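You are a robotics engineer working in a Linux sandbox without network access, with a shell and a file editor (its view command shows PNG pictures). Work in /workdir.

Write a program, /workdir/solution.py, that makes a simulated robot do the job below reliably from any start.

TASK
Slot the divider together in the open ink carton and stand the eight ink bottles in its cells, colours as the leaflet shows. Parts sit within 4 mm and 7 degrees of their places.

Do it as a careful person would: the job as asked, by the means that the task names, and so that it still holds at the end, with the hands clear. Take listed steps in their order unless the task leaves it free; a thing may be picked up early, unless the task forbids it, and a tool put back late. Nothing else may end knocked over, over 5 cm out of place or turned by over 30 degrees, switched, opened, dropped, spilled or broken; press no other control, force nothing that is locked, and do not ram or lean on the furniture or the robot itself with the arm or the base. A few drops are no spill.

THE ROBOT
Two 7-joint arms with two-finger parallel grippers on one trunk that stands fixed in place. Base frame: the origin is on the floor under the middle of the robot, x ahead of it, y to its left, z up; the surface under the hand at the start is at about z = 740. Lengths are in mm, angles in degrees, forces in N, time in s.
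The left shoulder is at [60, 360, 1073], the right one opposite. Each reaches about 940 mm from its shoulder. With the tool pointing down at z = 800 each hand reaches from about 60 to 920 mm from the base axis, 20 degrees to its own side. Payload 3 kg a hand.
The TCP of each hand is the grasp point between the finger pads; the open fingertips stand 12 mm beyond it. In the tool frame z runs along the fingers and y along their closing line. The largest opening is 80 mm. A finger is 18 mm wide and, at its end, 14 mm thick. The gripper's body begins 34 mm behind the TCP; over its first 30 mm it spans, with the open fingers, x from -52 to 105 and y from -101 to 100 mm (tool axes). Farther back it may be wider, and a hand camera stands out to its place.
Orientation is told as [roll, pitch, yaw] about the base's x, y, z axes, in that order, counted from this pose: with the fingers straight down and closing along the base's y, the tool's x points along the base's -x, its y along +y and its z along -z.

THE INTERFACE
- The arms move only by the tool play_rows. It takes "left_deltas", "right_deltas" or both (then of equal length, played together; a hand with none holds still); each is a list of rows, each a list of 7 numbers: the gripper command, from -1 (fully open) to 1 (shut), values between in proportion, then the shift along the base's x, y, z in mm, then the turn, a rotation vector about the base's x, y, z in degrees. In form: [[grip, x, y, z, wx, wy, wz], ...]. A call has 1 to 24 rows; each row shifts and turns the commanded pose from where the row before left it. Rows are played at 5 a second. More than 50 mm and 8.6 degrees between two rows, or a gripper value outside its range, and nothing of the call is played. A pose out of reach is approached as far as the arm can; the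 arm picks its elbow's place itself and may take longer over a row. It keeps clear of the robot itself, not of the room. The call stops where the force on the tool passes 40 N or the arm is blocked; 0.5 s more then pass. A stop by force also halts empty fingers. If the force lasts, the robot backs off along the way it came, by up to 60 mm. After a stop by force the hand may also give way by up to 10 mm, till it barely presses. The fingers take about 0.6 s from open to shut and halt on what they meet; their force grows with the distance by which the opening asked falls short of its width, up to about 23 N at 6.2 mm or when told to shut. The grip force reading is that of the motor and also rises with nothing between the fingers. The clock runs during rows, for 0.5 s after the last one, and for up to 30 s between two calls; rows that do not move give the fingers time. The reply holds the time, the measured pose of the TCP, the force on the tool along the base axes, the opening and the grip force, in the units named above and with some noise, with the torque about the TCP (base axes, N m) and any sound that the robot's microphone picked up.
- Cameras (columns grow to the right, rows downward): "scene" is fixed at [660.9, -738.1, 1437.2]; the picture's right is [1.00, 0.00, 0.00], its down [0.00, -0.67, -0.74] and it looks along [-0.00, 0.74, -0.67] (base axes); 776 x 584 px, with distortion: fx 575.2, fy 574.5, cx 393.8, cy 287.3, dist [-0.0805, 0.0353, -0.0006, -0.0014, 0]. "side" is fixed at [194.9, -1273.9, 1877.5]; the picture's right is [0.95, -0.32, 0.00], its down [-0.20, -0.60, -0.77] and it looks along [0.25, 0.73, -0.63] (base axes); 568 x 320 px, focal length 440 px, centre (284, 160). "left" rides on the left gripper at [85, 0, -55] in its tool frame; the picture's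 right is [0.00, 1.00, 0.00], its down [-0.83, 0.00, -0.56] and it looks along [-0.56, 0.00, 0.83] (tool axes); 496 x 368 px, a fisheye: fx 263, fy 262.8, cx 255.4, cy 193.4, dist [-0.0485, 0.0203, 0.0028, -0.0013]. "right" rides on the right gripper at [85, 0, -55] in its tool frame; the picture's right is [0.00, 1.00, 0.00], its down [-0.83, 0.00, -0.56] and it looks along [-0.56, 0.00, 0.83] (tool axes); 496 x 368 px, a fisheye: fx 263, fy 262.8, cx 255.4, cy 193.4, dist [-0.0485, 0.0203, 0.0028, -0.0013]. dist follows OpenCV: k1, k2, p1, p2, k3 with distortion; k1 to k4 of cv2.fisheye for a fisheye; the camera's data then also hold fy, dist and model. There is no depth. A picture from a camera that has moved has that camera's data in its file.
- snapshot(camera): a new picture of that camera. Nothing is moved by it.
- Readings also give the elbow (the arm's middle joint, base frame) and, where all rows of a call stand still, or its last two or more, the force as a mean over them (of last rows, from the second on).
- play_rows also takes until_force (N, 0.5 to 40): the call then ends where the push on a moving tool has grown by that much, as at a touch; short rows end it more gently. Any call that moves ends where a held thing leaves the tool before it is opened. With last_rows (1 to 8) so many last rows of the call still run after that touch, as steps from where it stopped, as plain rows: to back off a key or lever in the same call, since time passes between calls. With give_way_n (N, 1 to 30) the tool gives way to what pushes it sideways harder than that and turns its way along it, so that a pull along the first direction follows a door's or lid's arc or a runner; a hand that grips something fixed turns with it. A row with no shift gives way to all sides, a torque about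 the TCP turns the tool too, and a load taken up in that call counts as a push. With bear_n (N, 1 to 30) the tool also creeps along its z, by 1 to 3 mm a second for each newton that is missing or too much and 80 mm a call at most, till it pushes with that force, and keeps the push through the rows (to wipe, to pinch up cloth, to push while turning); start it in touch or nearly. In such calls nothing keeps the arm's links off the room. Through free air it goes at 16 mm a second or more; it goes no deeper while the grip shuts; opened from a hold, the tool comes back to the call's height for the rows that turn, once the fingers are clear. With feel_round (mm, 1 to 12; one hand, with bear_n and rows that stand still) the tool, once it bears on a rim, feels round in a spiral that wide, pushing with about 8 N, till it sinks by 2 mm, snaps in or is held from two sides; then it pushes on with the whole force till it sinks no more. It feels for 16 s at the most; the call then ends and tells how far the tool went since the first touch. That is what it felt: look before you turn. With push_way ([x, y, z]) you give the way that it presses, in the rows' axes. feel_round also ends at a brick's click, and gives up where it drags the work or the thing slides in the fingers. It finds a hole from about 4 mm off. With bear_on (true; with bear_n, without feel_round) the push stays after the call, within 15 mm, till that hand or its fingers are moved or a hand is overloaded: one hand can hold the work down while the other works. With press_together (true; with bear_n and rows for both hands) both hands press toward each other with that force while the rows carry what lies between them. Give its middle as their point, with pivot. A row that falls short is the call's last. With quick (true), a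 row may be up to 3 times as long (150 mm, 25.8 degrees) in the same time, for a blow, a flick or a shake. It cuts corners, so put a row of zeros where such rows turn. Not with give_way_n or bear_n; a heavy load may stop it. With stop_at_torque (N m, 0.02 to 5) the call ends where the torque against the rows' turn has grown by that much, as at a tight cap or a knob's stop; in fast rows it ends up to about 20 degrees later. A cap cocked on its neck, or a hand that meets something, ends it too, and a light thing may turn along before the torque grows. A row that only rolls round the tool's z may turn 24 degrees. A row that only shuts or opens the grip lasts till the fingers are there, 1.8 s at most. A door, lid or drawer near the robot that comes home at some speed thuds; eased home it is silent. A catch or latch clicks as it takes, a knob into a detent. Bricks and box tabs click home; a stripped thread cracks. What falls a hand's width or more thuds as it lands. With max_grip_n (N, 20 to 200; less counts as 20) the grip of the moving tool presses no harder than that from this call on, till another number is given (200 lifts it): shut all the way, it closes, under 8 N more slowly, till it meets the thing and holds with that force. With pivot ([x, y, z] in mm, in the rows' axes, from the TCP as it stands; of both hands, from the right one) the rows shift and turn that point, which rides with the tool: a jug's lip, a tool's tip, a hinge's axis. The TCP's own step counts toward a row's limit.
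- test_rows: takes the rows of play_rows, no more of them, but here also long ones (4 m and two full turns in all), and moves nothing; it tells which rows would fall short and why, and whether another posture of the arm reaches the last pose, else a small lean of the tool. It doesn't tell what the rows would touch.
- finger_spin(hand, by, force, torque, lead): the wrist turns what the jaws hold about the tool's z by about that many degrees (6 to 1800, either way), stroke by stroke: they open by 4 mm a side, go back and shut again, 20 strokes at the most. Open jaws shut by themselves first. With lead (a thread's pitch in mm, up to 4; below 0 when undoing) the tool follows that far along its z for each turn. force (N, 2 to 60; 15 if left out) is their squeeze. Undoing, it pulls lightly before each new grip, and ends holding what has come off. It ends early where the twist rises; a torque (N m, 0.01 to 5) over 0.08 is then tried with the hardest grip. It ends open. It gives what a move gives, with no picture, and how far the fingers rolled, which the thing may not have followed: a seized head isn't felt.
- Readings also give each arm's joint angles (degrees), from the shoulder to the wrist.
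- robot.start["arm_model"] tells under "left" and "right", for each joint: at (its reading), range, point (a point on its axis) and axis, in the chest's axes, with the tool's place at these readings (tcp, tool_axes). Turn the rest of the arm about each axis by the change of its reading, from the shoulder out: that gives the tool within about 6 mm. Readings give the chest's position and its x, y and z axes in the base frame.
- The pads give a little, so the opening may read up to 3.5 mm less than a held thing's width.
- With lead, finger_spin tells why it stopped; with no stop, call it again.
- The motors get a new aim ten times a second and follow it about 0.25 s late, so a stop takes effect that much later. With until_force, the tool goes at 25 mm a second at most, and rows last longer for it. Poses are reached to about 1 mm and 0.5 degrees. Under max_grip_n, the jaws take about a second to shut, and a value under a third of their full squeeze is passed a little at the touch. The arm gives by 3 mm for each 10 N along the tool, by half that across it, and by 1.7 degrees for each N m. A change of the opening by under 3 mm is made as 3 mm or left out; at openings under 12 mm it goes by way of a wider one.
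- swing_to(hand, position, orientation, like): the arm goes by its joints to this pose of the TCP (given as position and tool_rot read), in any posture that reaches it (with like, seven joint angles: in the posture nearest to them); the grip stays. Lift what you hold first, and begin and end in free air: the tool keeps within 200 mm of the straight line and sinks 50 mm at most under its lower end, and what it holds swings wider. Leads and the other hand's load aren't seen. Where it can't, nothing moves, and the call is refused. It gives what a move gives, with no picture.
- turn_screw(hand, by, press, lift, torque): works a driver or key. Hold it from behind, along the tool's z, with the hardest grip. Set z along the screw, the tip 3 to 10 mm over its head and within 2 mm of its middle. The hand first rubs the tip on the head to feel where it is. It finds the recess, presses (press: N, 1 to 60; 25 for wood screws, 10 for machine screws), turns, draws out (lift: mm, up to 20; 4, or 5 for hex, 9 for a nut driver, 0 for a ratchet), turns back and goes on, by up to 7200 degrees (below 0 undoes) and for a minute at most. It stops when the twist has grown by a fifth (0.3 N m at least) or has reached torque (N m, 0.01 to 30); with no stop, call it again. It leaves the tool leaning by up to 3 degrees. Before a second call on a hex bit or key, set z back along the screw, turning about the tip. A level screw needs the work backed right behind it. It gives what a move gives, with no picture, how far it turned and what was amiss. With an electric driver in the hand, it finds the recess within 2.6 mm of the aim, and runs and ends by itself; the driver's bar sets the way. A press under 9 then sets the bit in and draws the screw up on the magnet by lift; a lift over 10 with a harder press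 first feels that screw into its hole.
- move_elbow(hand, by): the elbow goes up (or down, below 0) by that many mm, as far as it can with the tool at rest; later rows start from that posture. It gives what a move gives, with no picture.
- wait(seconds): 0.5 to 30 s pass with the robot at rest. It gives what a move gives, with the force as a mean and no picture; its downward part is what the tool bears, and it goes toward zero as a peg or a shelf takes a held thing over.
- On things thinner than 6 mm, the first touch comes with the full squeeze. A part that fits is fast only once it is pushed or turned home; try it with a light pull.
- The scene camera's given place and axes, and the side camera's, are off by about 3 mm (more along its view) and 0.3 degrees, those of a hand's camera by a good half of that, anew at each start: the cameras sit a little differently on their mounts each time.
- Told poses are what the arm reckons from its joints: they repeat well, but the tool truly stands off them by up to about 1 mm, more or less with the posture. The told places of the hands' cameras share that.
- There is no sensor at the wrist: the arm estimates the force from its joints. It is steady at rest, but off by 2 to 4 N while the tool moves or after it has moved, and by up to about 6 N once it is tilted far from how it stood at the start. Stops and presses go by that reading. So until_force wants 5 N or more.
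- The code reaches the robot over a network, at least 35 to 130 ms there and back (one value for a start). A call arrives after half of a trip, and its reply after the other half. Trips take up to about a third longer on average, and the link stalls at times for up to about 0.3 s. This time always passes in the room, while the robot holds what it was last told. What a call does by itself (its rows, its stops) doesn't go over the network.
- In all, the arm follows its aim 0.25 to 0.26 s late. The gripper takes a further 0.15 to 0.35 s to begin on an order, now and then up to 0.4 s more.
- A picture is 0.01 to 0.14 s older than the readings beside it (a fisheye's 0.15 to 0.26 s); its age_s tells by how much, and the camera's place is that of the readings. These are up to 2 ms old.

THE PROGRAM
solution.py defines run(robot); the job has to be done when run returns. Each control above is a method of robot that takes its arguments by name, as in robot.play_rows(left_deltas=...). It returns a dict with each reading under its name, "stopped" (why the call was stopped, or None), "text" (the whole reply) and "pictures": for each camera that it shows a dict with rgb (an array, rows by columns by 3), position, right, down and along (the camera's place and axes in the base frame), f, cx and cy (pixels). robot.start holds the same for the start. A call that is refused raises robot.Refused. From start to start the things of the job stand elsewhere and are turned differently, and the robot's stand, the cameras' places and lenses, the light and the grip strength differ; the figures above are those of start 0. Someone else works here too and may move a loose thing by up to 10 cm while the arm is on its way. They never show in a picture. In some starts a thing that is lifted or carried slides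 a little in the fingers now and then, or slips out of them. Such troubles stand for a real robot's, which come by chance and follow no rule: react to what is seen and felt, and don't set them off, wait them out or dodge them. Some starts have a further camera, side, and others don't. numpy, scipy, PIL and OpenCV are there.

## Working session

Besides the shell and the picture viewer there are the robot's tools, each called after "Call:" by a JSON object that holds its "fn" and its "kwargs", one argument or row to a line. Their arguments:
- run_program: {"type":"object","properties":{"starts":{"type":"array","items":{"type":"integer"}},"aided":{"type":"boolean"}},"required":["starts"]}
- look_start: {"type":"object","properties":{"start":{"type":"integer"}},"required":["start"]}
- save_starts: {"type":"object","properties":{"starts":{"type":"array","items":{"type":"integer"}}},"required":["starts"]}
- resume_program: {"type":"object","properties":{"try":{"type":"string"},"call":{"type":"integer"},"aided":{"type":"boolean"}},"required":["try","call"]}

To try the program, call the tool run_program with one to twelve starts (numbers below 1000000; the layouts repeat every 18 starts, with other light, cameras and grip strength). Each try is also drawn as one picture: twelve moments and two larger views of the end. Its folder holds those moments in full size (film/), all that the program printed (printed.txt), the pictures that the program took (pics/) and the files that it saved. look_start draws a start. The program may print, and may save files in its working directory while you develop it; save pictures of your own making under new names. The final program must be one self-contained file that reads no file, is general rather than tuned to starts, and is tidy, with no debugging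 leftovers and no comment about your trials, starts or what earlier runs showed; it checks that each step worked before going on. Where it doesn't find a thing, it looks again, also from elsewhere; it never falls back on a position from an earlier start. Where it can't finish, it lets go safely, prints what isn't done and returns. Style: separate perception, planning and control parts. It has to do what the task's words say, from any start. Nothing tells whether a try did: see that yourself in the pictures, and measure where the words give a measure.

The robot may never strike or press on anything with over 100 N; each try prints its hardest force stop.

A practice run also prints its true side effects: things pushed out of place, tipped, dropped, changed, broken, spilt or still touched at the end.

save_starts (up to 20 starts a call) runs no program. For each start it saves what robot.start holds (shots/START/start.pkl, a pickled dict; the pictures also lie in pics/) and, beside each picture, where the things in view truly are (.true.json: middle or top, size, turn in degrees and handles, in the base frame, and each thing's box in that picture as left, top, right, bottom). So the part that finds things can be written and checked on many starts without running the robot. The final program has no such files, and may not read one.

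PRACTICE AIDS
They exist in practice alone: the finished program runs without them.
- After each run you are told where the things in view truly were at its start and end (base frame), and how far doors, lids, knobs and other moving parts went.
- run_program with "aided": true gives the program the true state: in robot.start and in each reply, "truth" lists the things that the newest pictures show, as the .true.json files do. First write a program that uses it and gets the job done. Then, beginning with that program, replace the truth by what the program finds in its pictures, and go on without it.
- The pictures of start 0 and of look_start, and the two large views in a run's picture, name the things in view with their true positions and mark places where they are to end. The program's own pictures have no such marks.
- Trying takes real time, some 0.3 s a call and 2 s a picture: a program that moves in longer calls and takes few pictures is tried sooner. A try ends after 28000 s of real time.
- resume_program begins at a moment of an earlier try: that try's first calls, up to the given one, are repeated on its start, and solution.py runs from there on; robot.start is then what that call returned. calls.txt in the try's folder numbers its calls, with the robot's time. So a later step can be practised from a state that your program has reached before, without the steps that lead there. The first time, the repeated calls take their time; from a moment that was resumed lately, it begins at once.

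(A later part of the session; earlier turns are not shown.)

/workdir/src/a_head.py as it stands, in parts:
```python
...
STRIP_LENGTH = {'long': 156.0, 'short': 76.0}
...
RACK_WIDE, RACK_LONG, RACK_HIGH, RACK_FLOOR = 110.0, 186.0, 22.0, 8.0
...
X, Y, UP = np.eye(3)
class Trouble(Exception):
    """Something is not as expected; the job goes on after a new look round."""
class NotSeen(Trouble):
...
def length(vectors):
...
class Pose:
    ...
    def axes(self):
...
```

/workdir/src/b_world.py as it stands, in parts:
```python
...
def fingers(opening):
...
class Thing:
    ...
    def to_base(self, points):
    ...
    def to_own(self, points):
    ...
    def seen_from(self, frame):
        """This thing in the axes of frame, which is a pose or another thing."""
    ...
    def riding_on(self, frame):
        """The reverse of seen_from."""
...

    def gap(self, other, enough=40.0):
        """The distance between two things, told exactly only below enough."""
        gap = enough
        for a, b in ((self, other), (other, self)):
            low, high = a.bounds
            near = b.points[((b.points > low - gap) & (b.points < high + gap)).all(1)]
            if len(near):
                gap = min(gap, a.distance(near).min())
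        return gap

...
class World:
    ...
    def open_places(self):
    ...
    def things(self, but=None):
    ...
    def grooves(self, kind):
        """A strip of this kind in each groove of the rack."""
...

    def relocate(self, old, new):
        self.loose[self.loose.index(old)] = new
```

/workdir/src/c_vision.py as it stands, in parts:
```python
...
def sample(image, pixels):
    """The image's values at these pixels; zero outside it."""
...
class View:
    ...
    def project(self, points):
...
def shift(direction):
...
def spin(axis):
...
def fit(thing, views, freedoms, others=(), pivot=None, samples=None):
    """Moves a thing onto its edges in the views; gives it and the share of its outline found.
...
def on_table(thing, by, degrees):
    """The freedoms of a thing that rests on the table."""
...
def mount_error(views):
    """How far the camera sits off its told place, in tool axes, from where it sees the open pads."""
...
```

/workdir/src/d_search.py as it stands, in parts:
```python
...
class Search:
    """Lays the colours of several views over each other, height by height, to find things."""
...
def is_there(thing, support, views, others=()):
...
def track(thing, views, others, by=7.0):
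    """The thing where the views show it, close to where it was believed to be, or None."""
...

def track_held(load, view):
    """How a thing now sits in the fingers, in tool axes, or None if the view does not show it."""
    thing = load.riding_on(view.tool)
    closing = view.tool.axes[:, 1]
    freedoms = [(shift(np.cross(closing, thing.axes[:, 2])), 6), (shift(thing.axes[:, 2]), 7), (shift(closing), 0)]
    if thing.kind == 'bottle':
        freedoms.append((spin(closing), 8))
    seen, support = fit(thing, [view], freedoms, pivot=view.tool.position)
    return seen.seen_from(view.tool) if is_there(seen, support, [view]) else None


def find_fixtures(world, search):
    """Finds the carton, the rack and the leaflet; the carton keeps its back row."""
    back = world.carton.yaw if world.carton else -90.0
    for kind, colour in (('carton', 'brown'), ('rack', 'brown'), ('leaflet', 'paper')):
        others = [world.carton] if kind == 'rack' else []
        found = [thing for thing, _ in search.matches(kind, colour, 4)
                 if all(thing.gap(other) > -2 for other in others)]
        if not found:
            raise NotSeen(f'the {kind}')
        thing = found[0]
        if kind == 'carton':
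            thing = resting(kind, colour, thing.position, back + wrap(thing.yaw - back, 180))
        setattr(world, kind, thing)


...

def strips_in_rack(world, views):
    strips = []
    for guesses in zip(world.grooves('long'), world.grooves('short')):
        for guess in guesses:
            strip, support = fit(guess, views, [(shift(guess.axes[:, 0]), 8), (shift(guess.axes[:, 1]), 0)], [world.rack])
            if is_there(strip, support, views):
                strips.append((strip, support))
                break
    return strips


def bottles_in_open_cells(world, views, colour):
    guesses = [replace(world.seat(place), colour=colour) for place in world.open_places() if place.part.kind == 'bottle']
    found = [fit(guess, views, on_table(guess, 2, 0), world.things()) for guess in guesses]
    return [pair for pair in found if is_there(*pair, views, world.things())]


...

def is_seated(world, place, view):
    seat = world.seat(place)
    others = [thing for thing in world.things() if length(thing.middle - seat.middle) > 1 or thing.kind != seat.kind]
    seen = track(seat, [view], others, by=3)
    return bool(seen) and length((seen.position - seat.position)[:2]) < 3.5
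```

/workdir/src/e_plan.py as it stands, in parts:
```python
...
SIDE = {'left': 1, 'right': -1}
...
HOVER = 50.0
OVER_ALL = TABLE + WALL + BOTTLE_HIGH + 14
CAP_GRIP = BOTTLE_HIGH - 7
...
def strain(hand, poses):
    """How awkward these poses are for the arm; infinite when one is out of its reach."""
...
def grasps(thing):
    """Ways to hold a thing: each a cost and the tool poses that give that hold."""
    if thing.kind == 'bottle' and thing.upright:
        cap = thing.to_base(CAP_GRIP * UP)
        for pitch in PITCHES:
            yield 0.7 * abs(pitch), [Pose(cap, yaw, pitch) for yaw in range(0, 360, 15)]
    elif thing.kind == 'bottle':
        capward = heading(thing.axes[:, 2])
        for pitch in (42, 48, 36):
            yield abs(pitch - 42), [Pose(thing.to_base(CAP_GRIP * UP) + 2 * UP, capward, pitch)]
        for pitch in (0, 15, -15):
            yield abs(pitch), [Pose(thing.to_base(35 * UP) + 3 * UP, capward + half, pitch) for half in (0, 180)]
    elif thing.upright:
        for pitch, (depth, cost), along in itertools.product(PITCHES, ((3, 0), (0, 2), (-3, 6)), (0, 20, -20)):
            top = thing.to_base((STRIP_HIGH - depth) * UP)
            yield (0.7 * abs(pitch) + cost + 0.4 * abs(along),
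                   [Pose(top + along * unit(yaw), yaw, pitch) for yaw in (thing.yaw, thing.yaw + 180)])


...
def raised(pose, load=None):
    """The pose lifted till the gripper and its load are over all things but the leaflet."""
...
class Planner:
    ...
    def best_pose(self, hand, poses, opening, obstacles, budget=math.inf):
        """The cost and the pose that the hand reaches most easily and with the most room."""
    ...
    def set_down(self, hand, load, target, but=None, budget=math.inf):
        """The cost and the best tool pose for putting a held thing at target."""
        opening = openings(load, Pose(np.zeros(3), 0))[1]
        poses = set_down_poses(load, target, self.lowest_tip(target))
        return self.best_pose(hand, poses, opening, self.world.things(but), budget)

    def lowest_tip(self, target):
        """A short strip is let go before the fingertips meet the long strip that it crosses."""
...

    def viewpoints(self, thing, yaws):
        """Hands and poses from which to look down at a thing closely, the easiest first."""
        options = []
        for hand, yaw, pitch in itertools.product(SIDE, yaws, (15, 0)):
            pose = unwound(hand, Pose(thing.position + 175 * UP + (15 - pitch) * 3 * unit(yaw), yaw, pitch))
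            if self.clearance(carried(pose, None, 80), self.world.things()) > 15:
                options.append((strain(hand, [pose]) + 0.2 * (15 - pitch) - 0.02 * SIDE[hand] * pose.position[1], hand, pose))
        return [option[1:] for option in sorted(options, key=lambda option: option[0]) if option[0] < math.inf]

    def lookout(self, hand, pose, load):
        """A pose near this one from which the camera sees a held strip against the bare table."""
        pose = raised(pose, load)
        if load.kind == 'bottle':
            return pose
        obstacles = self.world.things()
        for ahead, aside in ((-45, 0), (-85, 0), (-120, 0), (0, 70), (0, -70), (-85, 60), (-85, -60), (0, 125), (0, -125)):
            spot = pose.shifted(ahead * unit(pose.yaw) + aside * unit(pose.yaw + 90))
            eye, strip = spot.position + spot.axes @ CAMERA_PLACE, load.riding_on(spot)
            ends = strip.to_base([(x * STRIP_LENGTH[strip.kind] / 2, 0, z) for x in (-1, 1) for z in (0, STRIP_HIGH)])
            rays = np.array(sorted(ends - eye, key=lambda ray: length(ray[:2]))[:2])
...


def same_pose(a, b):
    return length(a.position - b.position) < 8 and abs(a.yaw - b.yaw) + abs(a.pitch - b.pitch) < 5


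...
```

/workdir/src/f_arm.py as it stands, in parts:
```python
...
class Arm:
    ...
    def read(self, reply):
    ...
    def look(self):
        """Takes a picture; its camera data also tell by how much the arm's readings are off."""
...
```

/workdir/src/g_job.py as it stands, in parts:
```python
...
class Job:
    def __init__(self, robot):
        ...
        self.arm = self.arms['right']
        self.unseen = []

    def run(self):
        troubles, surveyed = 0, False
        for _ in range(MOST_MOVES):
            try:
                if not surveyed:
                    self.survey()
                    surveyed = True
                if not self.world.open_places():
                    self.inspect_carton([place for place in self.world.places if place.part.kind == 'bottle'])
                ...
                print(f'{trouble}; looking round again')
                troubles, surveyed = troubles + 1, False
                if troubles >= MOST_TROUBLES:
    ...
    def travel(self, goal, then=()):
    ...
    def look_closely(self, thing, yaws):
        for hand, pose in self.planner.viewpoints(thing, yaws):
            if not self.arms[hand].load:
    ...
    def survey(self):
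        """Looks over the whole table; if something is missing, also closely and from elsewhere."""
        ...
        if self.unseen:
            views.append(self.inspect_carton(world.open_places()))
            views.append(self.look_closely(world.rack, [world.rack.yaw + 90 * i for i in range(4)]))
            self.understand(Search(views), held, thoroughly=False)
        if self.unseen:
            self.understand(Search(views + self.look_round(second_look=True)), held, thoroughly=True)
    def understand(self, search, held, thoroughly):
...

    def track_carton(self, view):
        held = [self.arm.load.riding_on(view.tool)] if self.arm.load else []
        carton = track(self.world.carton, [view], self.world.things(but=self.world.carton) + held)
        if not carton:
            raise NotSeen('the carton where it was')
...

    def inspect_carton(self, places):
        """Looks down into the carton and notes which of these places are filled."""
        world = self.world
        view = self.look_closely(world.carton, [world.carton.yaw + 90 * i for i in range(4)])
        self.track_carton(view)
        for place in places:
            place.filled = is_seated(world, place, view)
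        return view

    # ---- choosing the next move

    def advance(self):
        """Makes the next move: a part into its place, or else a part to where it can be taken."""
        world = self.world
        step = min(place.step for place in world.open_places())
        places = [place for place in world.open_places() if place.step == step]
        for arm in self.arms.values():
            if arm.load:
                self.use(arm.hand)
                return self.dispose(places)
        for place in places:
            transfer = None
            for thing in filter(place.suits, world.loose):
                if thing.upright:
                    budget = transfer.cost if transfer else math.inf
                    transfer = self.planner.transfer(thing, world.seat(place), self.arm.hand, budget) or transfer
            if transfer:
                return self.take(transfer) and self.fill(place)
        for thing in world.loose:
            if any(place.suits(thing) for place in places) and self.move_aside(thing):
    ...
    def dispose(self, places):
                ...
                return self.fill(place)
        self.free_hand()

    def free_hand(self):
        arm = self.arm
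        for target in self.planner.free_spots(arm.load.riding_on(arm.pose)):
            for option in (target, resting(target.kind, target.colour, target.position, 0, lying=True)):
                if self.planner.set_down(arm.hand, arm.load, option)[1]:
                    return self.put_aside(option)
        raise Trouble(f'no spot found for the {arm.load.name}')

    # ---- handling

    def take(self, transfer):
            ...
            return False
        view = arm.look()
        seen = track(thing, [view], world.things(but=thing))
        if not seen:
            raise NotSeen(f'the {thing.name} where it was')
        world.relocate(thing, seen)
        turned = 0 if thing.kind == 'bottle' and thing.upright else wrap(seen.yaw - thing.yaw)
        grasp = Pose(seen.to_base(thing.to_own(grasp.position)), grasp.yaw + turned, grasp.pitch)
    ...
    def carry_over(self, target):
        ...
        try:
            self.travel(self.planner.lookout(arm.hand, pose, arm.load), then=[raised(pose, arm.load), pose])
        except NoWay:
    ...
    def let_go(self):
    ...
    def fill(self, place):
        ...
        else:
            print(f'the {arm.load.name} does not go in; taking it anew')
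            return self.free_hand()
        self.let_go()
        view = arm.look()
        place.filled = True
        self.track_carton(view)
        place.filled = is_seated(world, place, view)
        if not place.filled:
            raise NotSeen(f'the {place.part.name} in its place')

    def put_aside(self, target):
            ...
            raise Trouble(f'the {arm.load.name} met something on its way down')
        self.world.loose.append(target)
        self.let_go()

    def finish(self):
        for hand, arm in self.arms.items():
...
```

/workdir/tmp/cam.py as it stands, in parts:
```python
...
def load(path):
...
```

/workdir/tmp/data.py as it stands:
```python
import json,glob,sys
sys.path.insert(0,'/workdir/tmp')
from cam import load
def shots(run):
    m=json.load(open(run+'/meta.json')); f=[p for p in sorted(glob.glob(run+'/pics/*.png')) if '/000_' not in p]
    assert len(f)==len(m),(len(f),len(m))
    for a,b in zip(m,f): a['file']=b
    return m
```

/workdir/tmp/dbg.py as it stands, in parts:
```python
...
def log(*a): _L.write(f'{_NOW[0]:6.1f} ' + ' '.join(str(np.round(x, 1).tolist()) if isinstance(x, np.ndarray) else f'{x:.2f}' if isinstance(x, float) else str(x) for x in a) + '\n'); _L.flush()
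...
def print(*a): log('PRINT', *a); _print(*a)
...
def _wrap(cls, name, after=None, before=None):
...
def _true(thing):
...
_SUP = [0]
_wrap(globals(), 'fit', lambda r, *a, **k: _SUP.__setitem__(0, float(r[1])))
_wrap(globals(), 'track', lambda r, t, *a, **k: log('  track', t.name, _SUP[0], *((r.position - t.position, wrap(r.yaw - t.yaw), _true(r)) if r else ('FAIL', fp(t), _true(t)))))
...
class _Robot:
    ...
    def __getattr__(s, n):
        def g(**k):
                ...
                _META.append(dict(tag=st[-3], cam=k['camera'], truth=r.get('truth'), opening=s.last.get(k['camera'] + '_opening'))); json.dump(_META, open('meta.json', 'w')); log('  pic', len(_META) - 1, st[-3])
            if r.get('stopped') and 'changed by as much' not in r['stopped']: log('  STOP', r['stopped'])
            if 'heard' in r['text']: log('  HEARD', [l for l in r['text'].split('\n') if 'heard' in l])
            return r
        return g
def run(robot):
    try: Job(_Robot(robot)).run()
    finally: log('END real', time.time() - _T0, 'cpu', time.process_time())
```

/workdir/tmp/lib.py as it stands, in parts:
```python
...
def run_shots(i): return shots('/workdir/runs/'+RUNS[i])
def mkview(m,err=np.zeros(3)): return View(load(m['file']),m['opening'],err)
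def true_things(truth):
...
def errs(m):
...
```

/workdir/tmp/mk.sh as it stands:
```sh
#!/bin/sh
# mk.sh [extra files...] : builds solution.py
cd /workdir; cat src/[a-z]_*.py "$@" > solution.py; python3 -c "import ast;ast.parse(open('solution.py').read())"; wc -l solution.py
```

View /workdir/tmp/m0.jpg

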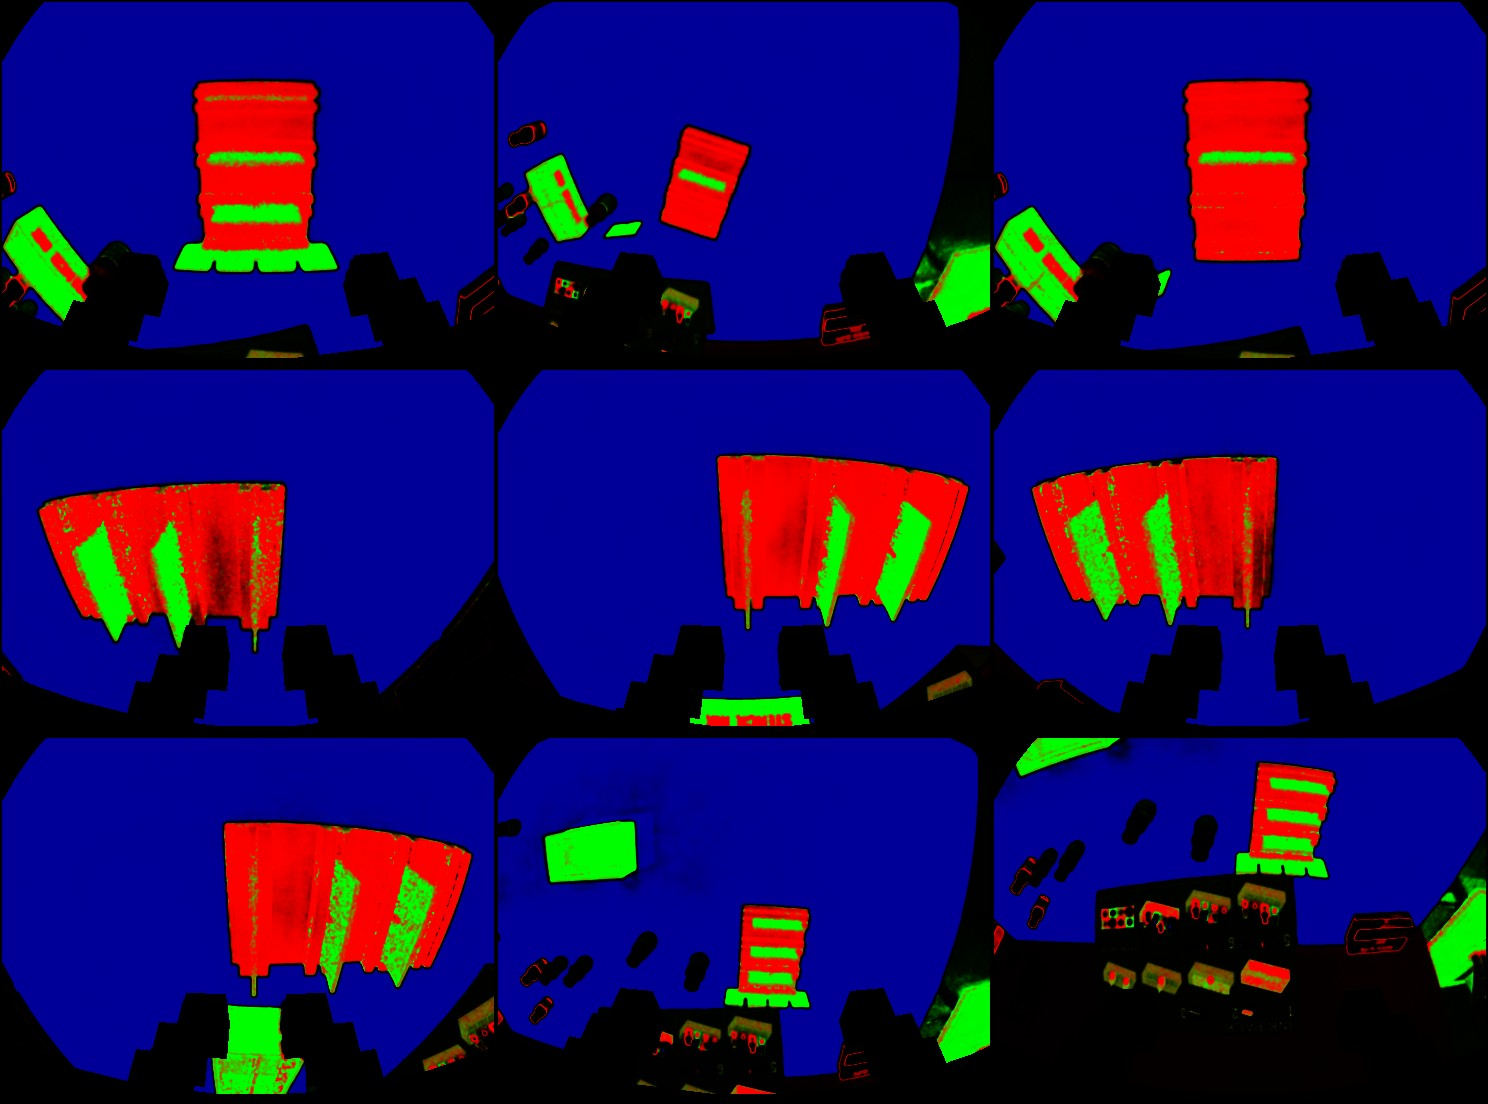

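```bash
cd /workdir && python3 - <<'E'
p='src/d_search.py'; s=open(p).read()
a=s.index('def strips_in_rack'); b=s.index('def bottles_in_open_cells')
s=s[:a]+'''def card_cover(faces, normals, views):
    """For each set of points on a flat face: how much of it shows card, less what shows through it."""
    cover = total = 0.0
    for view in views:
        rays = faces.mean(1) - view.eye
        area = np.abs((rays * normals).sum(-1)) / length(rays) ** 3
        pixels = view.project(faces)
        shares = view.shares
        cover += area * sample(shares['card'] - shares['wood'] - shares['table'], pixels).mean(1)
        total += area * sample(view.free, pixels).mean(1)
    return cover / (total + 1e-7)


def strips_in_rack(world, views):
    """The strips that stand in the grooves, each with how well it is seen."""
    strips = []
    slides = np.arange(-40.0, 40.1, 0.5)
    for guesses in zip(world.grooves('long'), world.grooves('short')):
        for guess in guesses:
            end = STRIP_LENGTH[guess.kind] / 2
            face = guess.to_base([(x, 0, z) for x in np.arange(1 - end, end, 2) for z in (27, 35, 43)])
            cover = card_cover(face + np.outer(slides, guess.axes[:, 0])[:, None], guess.axes[:, 1], views)
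            if cover.max() > 0.3:
                slide = slides[cover > cover.max() - 0.04].mean()
                strips.append((replace(guess, position=guess.to_base(slide * X)), cover.max()))
                break
    return strips


'''+s[b:]
open(p,'w').write(s)
E
cat > tmp/ev12.py <<'E'
import sys; sys.path.insert(0,'tmp')
from lib import *
def test(tag,V,truth):
    w=World(); S=Search(V); find_fixtures(w,S); out=[]
    T=true_things(truth)
    slides = np.arange(-40.0, 40.1, 0.5)
    for gs in zip(w.grooves('long'),w.grooves('short')):
        row=[]
        for guess in gs:
            end = STRIP_LENGTH[guess.kind] / 2
            face = guess.to_base([(x, 0, z) for x in np.arange(1 - end, end, 2) for z in (27, 35, 43)])
            cover = card_cover(face + np.outer(slides, guess.axes[:, 0])[:, None], guess.axes[:, 1], V)
            row.append((cover.max(),slides[cover > cover.max() - 0.04].mean()))
        t=[t for t in T if t.kind in('long','short') and length(t.middle-gs[0].middle)<15]
        k=t[0].kind[0] if t else '-'
        out.append(f"{k} {row[0][0]:5.2f} {row[1][0]:5.2f} {row[k!='l'][1]:5.1f} |")
    print(tag,*out)
def merged(xs): return list({(t['name'],tuple(t['centre'])):t for x in xs for t in x['truth']}.values())
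if sys.argv[1]=='a':
  for s in range(0,14):
    m=run_shots(s); E=errs(m); xs=[x for x in m if x['tag']=='survey' and x['cam']!='scene']; test(s,[mkview(x,E[x['cam']]) for x in xs],merged(xs))
else:
  for r,starts in (('011_start13',(0,17)),('011_start0',(0,-6)),('011_start7',(0,)),('011_start1',(0,)),('010_start1',(23,))):
    m=shots('/workdir/runs/'+r); E={h:mount_error([mkview(x) for x in m[:6] if x['cam']==h]) for h in SIDE}
    for i in starts:
        xs=[x for x in m[i:] if x['tag'] in('look_round','survey')][:6]
        try: test(r,[mkview(x,E[x['cam']]) for x in xs],merged(xs))
        except Trouble as e: print(r,e)
E
python3 tmp/ev12.py a > tmp/o1.txt & python3 tmp/ev12.py b; wait; cat tmp/o1.txt
```

```text
011_start13 l  0.79  0.82  -0.5 | s -0.02  0.74  -0.5 | s -0.03  0.74   0.0 | s  0.02  0.59  -0.5 |
011_start13 - -0.72 -0.60   2.0 | - -0.89 -0.88  -0.1 | s -0.01  0.79  -0.2 | - -0.85 -0.85  -1.1 |
011_start0 l  0.82  0.86   0.0 | s  0.02  0.77  -0.8 | s -0.01  0.74  -0.5 | s  0.02  0.76  -0.8 |
011_start0 cannot see the carton
011_start7 l  0.88  0.90   0.5 | s  0.08  0.89   0.5 | s -0.01  0.81   1.2 | s  0.04  0.89   1.2 |
011_start1 l  0.86  0.87  -1.0 | s  0.19  0.89  -0.5 | s  0.11  0.88   0.0 | s  0.11  0.88   0.2 |
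010_start1 - -0.83 -0.79   4.5 | - -0.86 -0.85   0.0 | - -0.88 -0.87   0.0 | - -0.83 -0.80  16.6 |
0 l  0.84  0.87   0.2 | s  0.05  0.83   0.5 | s -0.02  0.74   0.2 | s -0.01  0.66  -0.5 |
1 l  0.81  0.82  -1.8 | s  0.21  0.84  -1.8 | s  0.17  0.83  -2.2 | s  0.15  0.84  -0.5 |
2 l  0.88  0.91   0.8 | s  0.16  0.82   1.2 | s -0.01  0.82  -0.2 | s -0.02  0.73  -0.2 |
3 l  0.77  0.82   0.5 | s -0.02  0.73  -0.2 | s -0.05  0.68  -0.2 | s  0.08  0.87   0.5 |
4 l  0.71  0.75  -0.2 | s -0.08  0.63   0.2 | s -0.13  0.48   0.5 | s -0.16  0.44   0.2 |
5 l  0.89  0.91  -1.5 | s  0.07  0.79  -1.2 | s  0.01  0.62  -1.0 | s -0.17  0.46  -1.2 |
6 l  0.85  0.89   1.2 | s  0.14  0.83  -0.2 | s  0.12  0.84   0.0 | s  0.09  0.85   0.8 |
7 l  0.86  0.88   0.5 | s  0.06  0.84   0.2 | s -0.03  0.75   0.8 | s  0.06  0.85   1.0 |
8 l  0.82  0.86   0.2 | s  0.08  0.64  -0.5 | s -0.06  0.61  -0.2 | s  0.00  0.63  -1.0 |
9 l  0.68  0.71  -0.8 | s -0.24  0.31  -1.5 | s -0.26  0.28  -1.0 | s -0.05  0.61   0.0 |
10 l  0.68  0.76   0.0 | s -0.23  0.40   1.0 | s -0.25  0.33  -0.8 | s -0.14  0.49   0.0 |
11 l  0.84  0.85   0.2 | s -0.06  0.67   0.5 | s -0.08  0.69   1.2 | s  0.08  0.93   0.2 |
12 l  0.86  0.90   1.8 | s  0.23  0.89   0.2 | s  0.21  0.87   0.8 | s  0.11  0.91   0.2 |
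13 l  0.77  0.81  -1.0 | s  0.00  0.65  -1.5 | s -0.07  0.59  -1.5 | s -0.15  0.47  -0.2 |
```

```bash
cd /workdir && python3 - <<'E'
p='src/d_search.py'; s=open(p).read()
a=s.index('def strips_in_rack'); b=s.index('def bottles_in_open_cells')
s=s[:a]+'''def slid_in_groove(strip, views):
    """The strip moved along its groove to where card covers most of its face, and that cover."""
    slides, end = np.arange(-40.0, 40.1, 0.5), STRIP_LENGTH[strip.kind] / 2
    face = strip.to_base([(x, 0, z) for x in np.arange(1 - end, end, 2) for z in (27, 35, 43)])
    cover = card_cover(face + np.outer(slides, strip.axes[:, 0])[:, None], strip.axes[:, 1], views)
    slide = slides[cover > cover.max() - 0.04].mean()
    return replace(strip, position=strip.to_base(slide * X * (abs(slide) > 2.5))), cover.max()


def strips_in_rack(world, views):
    """The strips that stand in the grooves, each with how well it is seen."""
    strips = []
    for guesses in zip(world.grooves('long'), world.grooves('short')):
        long, short = (slid_in_groove(guess, views) for guess in guesses)
        if short[1] > 0.2:
            strips.append(long if long[1] > short[1] - 0.3 else short)
    return strips


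'''+s[b:]
a=s.index('def is_seated')
s=s[:a]+'''def is_seated(world, place, views):
    """Tells whether the part is in its place. For a strip it takes views along and across it."""
    seat = world.seat(place)
    others = [thing for thing in world.things() if length(thing.middle - seat.middle) > 1 or thing.kind != seat.kind]
    freedoms = (on_table(seat, 3, 0) if seat.kind == 'bottle' else
                [(shift(seat.axes[:, 1]), 3), (shift(UP), 5), (spin(UP), 3), (spin(seat.axes[:, 1]), 0)])
    seen, support = fit(seat, views, freedoms, others, seat.middle)
    return is_there(seen, support, views, others) and length(seen.middle - seat.middle) < 3.5
'''
a=s.index('def track_held'); b=s.index('def find_fixtures')
s=s[:a]+'''def track_held(load, view):
    """How a bottle now sits in the fingers, in tool axes, or None if the view does not show it."""
    bottle = load.riding_on(view.tool)
    closing, along = view.tool.axes[:, 1], bottle.axes[:, 2]
    freedoms = [(shift(np.cross(closing, along)), 6), (shift(along), 7), (shift(closing), 0), (spin(closing), 8)]
    seen, support = fit(bottle, [view], freedoms, pivot=view.tool.position)
    return seen.seen_from(view.tool) if is_there(seen, support, [view]) else None


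'''+s[b:]
open(p,'w').write(s)

p='src/b_world.py'; s=open(p).read()
s=s.replace('''    def relocate(self, old, new):
        self.loose[self.loose.index(old)] = new
''','''    def in_rack(self, thing):
        x, y, z = self.rack.to_own(thing.position)
        return (thing.kind != 'bottle' and abs(thing.axes[:, 0] @ self.rack.axes[:, 0]) > 0.99 and thing.upright
                and abs(x) < RACK_WIDE / 2 and abs(y) < RACK_LONG / 2 and z < RACK_FLOOR + 3)

    def is_ready(self, thing):
        """Tells whether a part stands so that it can go straight to its place."""
        return thing.upright if thing.kind == 'bottle' else self.in_rack(thing)
''')
s=s.replace('''    def gap(self, other, enough=40.0):''','''    def following(self, old, new):
        """This thing after the one that it rests on has gone from old to new."""
        return self.seen_from(old).riding_on(new)

    def gap(self, other, enough=40.0):''')
s=s.replace("OVER","OVER")
open(p,'w').write(s)

p='src/e_plan.py'; s=open(p).read()
a=s.index('    def lookout'); b=s.index('def same_pose')
s=s[:a].rstrip()+'\n\n\n'+s[b:]
s=s.replace("return self.best_pose(hand, poses, opening, self.world.things(but), budget)","""crossed = self.lowest_tip(target) > 0
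        obstacles = [thing for thing in self.world.things(but) if not (crossed and thing.kind == 'long')]
        return self.best_pose(hand, poses, opening, obstacles, budget)""")
s=s.replace("BOTTLE_HIGH + 14","BOTTLE_HIGH + 16")
open(p,'w').write(s)

p='src/g_job.py'; s=open(p).read()
s=s.replace('''            views.append(self.inspect_carton(world.open_places()))
            views.append(self.look_closely(world.rack, [world.rack.yaw + 90 * i for i in range(4)]))
            self.understand(Search(views), held, thoroughly=False)
''','''            views += self.inspect_carton(world.open_places())
            self.understand(Search(views), held, thoroughly=False)
''')
a=s.index('    def inspect_carton'); b=s.index('    # ---- choosing')
s=s[:a]+'''    def inspect_carton(self, places):
        """Looks into the carton from two sides and notes which of these places are filled."""
        world, views = self.world, []
        for side in (45, -45):
            view = self.look_closely(world.carton, [world.carton.yaw + side + half for half in (0, 180)])
            before = world.carton
            self.track_carton(view)
            for earlier in views:
                earlier.eye = earlier.eye + world.carton.position - before.position
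            views.append(view)
        for place in places:
            place.filled = is_seated(world, place, views)
        return views

    def follow(self, thing, view):
        """Updates a loose part from a close view. A strip in the rack is found by way of the rack."""
        world = self.world
        index, base = world.loose.index(thing), world.rack if world.in_rack(thing) else thing
        seen = track(base, [view], world.things(but=base))
        if not seen:
            raise NotSeen(f'the {base.name} where it was')
        if base is thing:
            world.loose[index] = seen
        else:
            world.loose = [part.following(base, seen) if world.in_rack(part) else part for part in world.loose]
            world.rack = seen
        return world.loose[index]

'''+s[b:]
s=s.replace('''        view = arm.look()
        seen = track(thing, [view], world.things(but=thing))
        if not seen:
            raise NotSeen(f'the {thing.name} where it was')
        world.relocate(thing, seen)
''','''        seen = self.follow(thing, arm.look())
''')
s=s.replace("                if thing.upright:\n","                if world.is_ready(thing):\n")
s=s.replace('''            self.travel(self.planner.lookout(arm.hand, pose, arm.load), then=[raised(pose, arm.load), pose])''','''            self.travel(raised(pose, arm.load), then=[pose])''')
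s=s.replace('''        view = arm.look()
        arm.load = track_held(arm.load, view) or arm.load
        return pose, view
''','''        return pose, self.look_past_load()

    def look_past_load(self):
        """Takes a picture, and notes from it how far a held bottle has slid in the fingers."""
        arm = self.arm
        view = arm.look()
        if arm.load.kind == 'bottle':
            arm.load = track_held(arm.load, view) or arm.load
        return view
''')
s=s.replace('''            view = arm.look()
            if place.part.kind == 'bottle':
                arm.load = track_held(arm.load, view) or arm.load
            self.track_carton(view)
''','''            self.track_carton(self.look_past_load())
''')
s=s.replace('''            print(f'the {arm.load.name} does not go in; taking it anew')
            return self.free_hand()
        self.let_go()
        view = arm.look()
        place.filled = True
        self.track_carton(view)
        place.filled = is_seated(world, place, view)
        if not place.filled:
''','''            self.free_hand()
            raise Trouble(f'the {place.part.name} does not go in')
        self.let_go()
        if place.part.kind == 'bottle':
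            view = arm.look()
            self.track_carton(view, also=[world.seat(place)])
            place.filled = is_seated(world, place, [view])
        else:
            self.inspect_carton([place])
        if not place.filled:
''')
s=s.replace('''    def track_carton(self, view):
        held = [self.arm.load.riding_on(view.tool)] if self.arm.load else []
        carton = track(self.world.carton, [view], self.world.things(but=self.world.carton) + held)
''','''    def track_carton(self, view, also=()):
        held = [self.arm.load.riding_on(view.tool)] if self.arm.load else []
        carton = track(self.world.carton, [view], [*self.world.things(but=self.world.carton), *held, *also])
''')
s=s.replace('''        troubles, surveyed = 0, False
''','''        troubles = 0
''').replace('''                if not surveyed:
                    self.survey()
                    surveyed = True
''','''                if not self.surveyed:
                    self.survey()
                    self.surveyed = True
''').replace("troubles, surveyed = troubles + 1, False","troubles, self.surveyed = troubles + 1, False").replace("        self.unseen = []\n","        self.surveyed = False\n        self.unseen = []\n")
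s=s.replace('''        self.world.loose.append(target)
        self.let_go()
''','''        self.world.loose.append(target)
        self.surveyed = False
        self.let_go()
''')
s=s.replace('''        for hand, pose in self.planner.viewpoints(thing, yaws):''','''        for hand, pose in self.planner.viewpoints(thing, yaws, self.arm.hand):''')
open(p,'w').write(s)
p='src/e_plan.py'; s=open(p).read()
s=s.replace("def viewpoints(self, thing, yaws):","def viewpoints(self, thing, yaws, busy_hand):")
s=s.replace("""options.append((strain(hand, [pose]) + 0.2 * (15 - pitch) - 0.02 * SIDE[hand] * pose.position[1], hand, pose))""","""options.append((strain(hand, [pose]) + 0.2 * (15 - pitch) + 15 * (hand != busy_hand), hand, pose))""")
s=s.replace("175 * UP","150 * UP")
open(p,'w').write(s)

p='tmp/dbg.py'; s=open(p).read()
s=s.replace("_wrap(globals(), 'fit', lambda r, *a, **k: _SUP.__setitem__(0, float(r[1])))","""_FIT = [None]
_wrap(globals(), 'fit', lambda r, *a, **k: (_SUP.__setitem__(0, float(r[1])), _FIT.__setitem__(0, r[0])))
_wrap(globals(), 'is_seated', lambda r, w, p, v: log('  seated', p.part.name, bool(r), _SUP[0], (_FIT[0].middle - w.seat(p).middle) @ w.carton.axes, _true(_FIT[0]) if r else ''))
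_GR = [0, None, False]; _CAP = dict(time=800, troubles=4)
def _grasped(r, s, t): _GR[:2] = _NOW[0], s.pose.position; log('  grasped', s.opening)
_wrap(Arm, 'grasp', _grasped)
_wrap(Job, 'survey', before=lambda s: _GR.__setitem__(2, True))
MOST_TROUBLES = _CAP['troubles']
def _dump(truth):
    log('  TRUTH', '; '.join(f"{t['name'][:5]} {[round(c) for c in t['centre']]} y{t['yaw']:.0f} t{t['tilt']:.0f}" for t in truth if t['tilt'] > 4 and 'leaflet' not in t['name'] or 'divider' in t['name']))""")
s=s.replace("""            if r.get('stopped') and 'changed by as much' not in r['stopped']: log('  STOP', r['stopped'])""","""            if r.get('stopped') and 'changed by as much' not in r['stopped']:
                h = 'left' if 'left_deltas' in k else 'right'
                log('  STOP', r['stopped'], 'since grasp', float(_NOW[0] - _GR[0]), np.array(r[h + '_position']) - (_GR[1] if _GR[1] is not None else 0))
            if n == 'snapshot' and _GR[2] and _NOW[0] > 30 and r.get('truth'): _GR[2] = False; _dump(r['truth'])
            if _NOW[0] > _CAP['time']: raise SystemExit""")
s=s.replace("    finally: log(","    except SystemExit: print('harness time cap')\n    finally: log(")
open(p,'w').write(s)
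E
tmp/mk.sh tmp/dbg.py
```

```text
1572 solution.py
```

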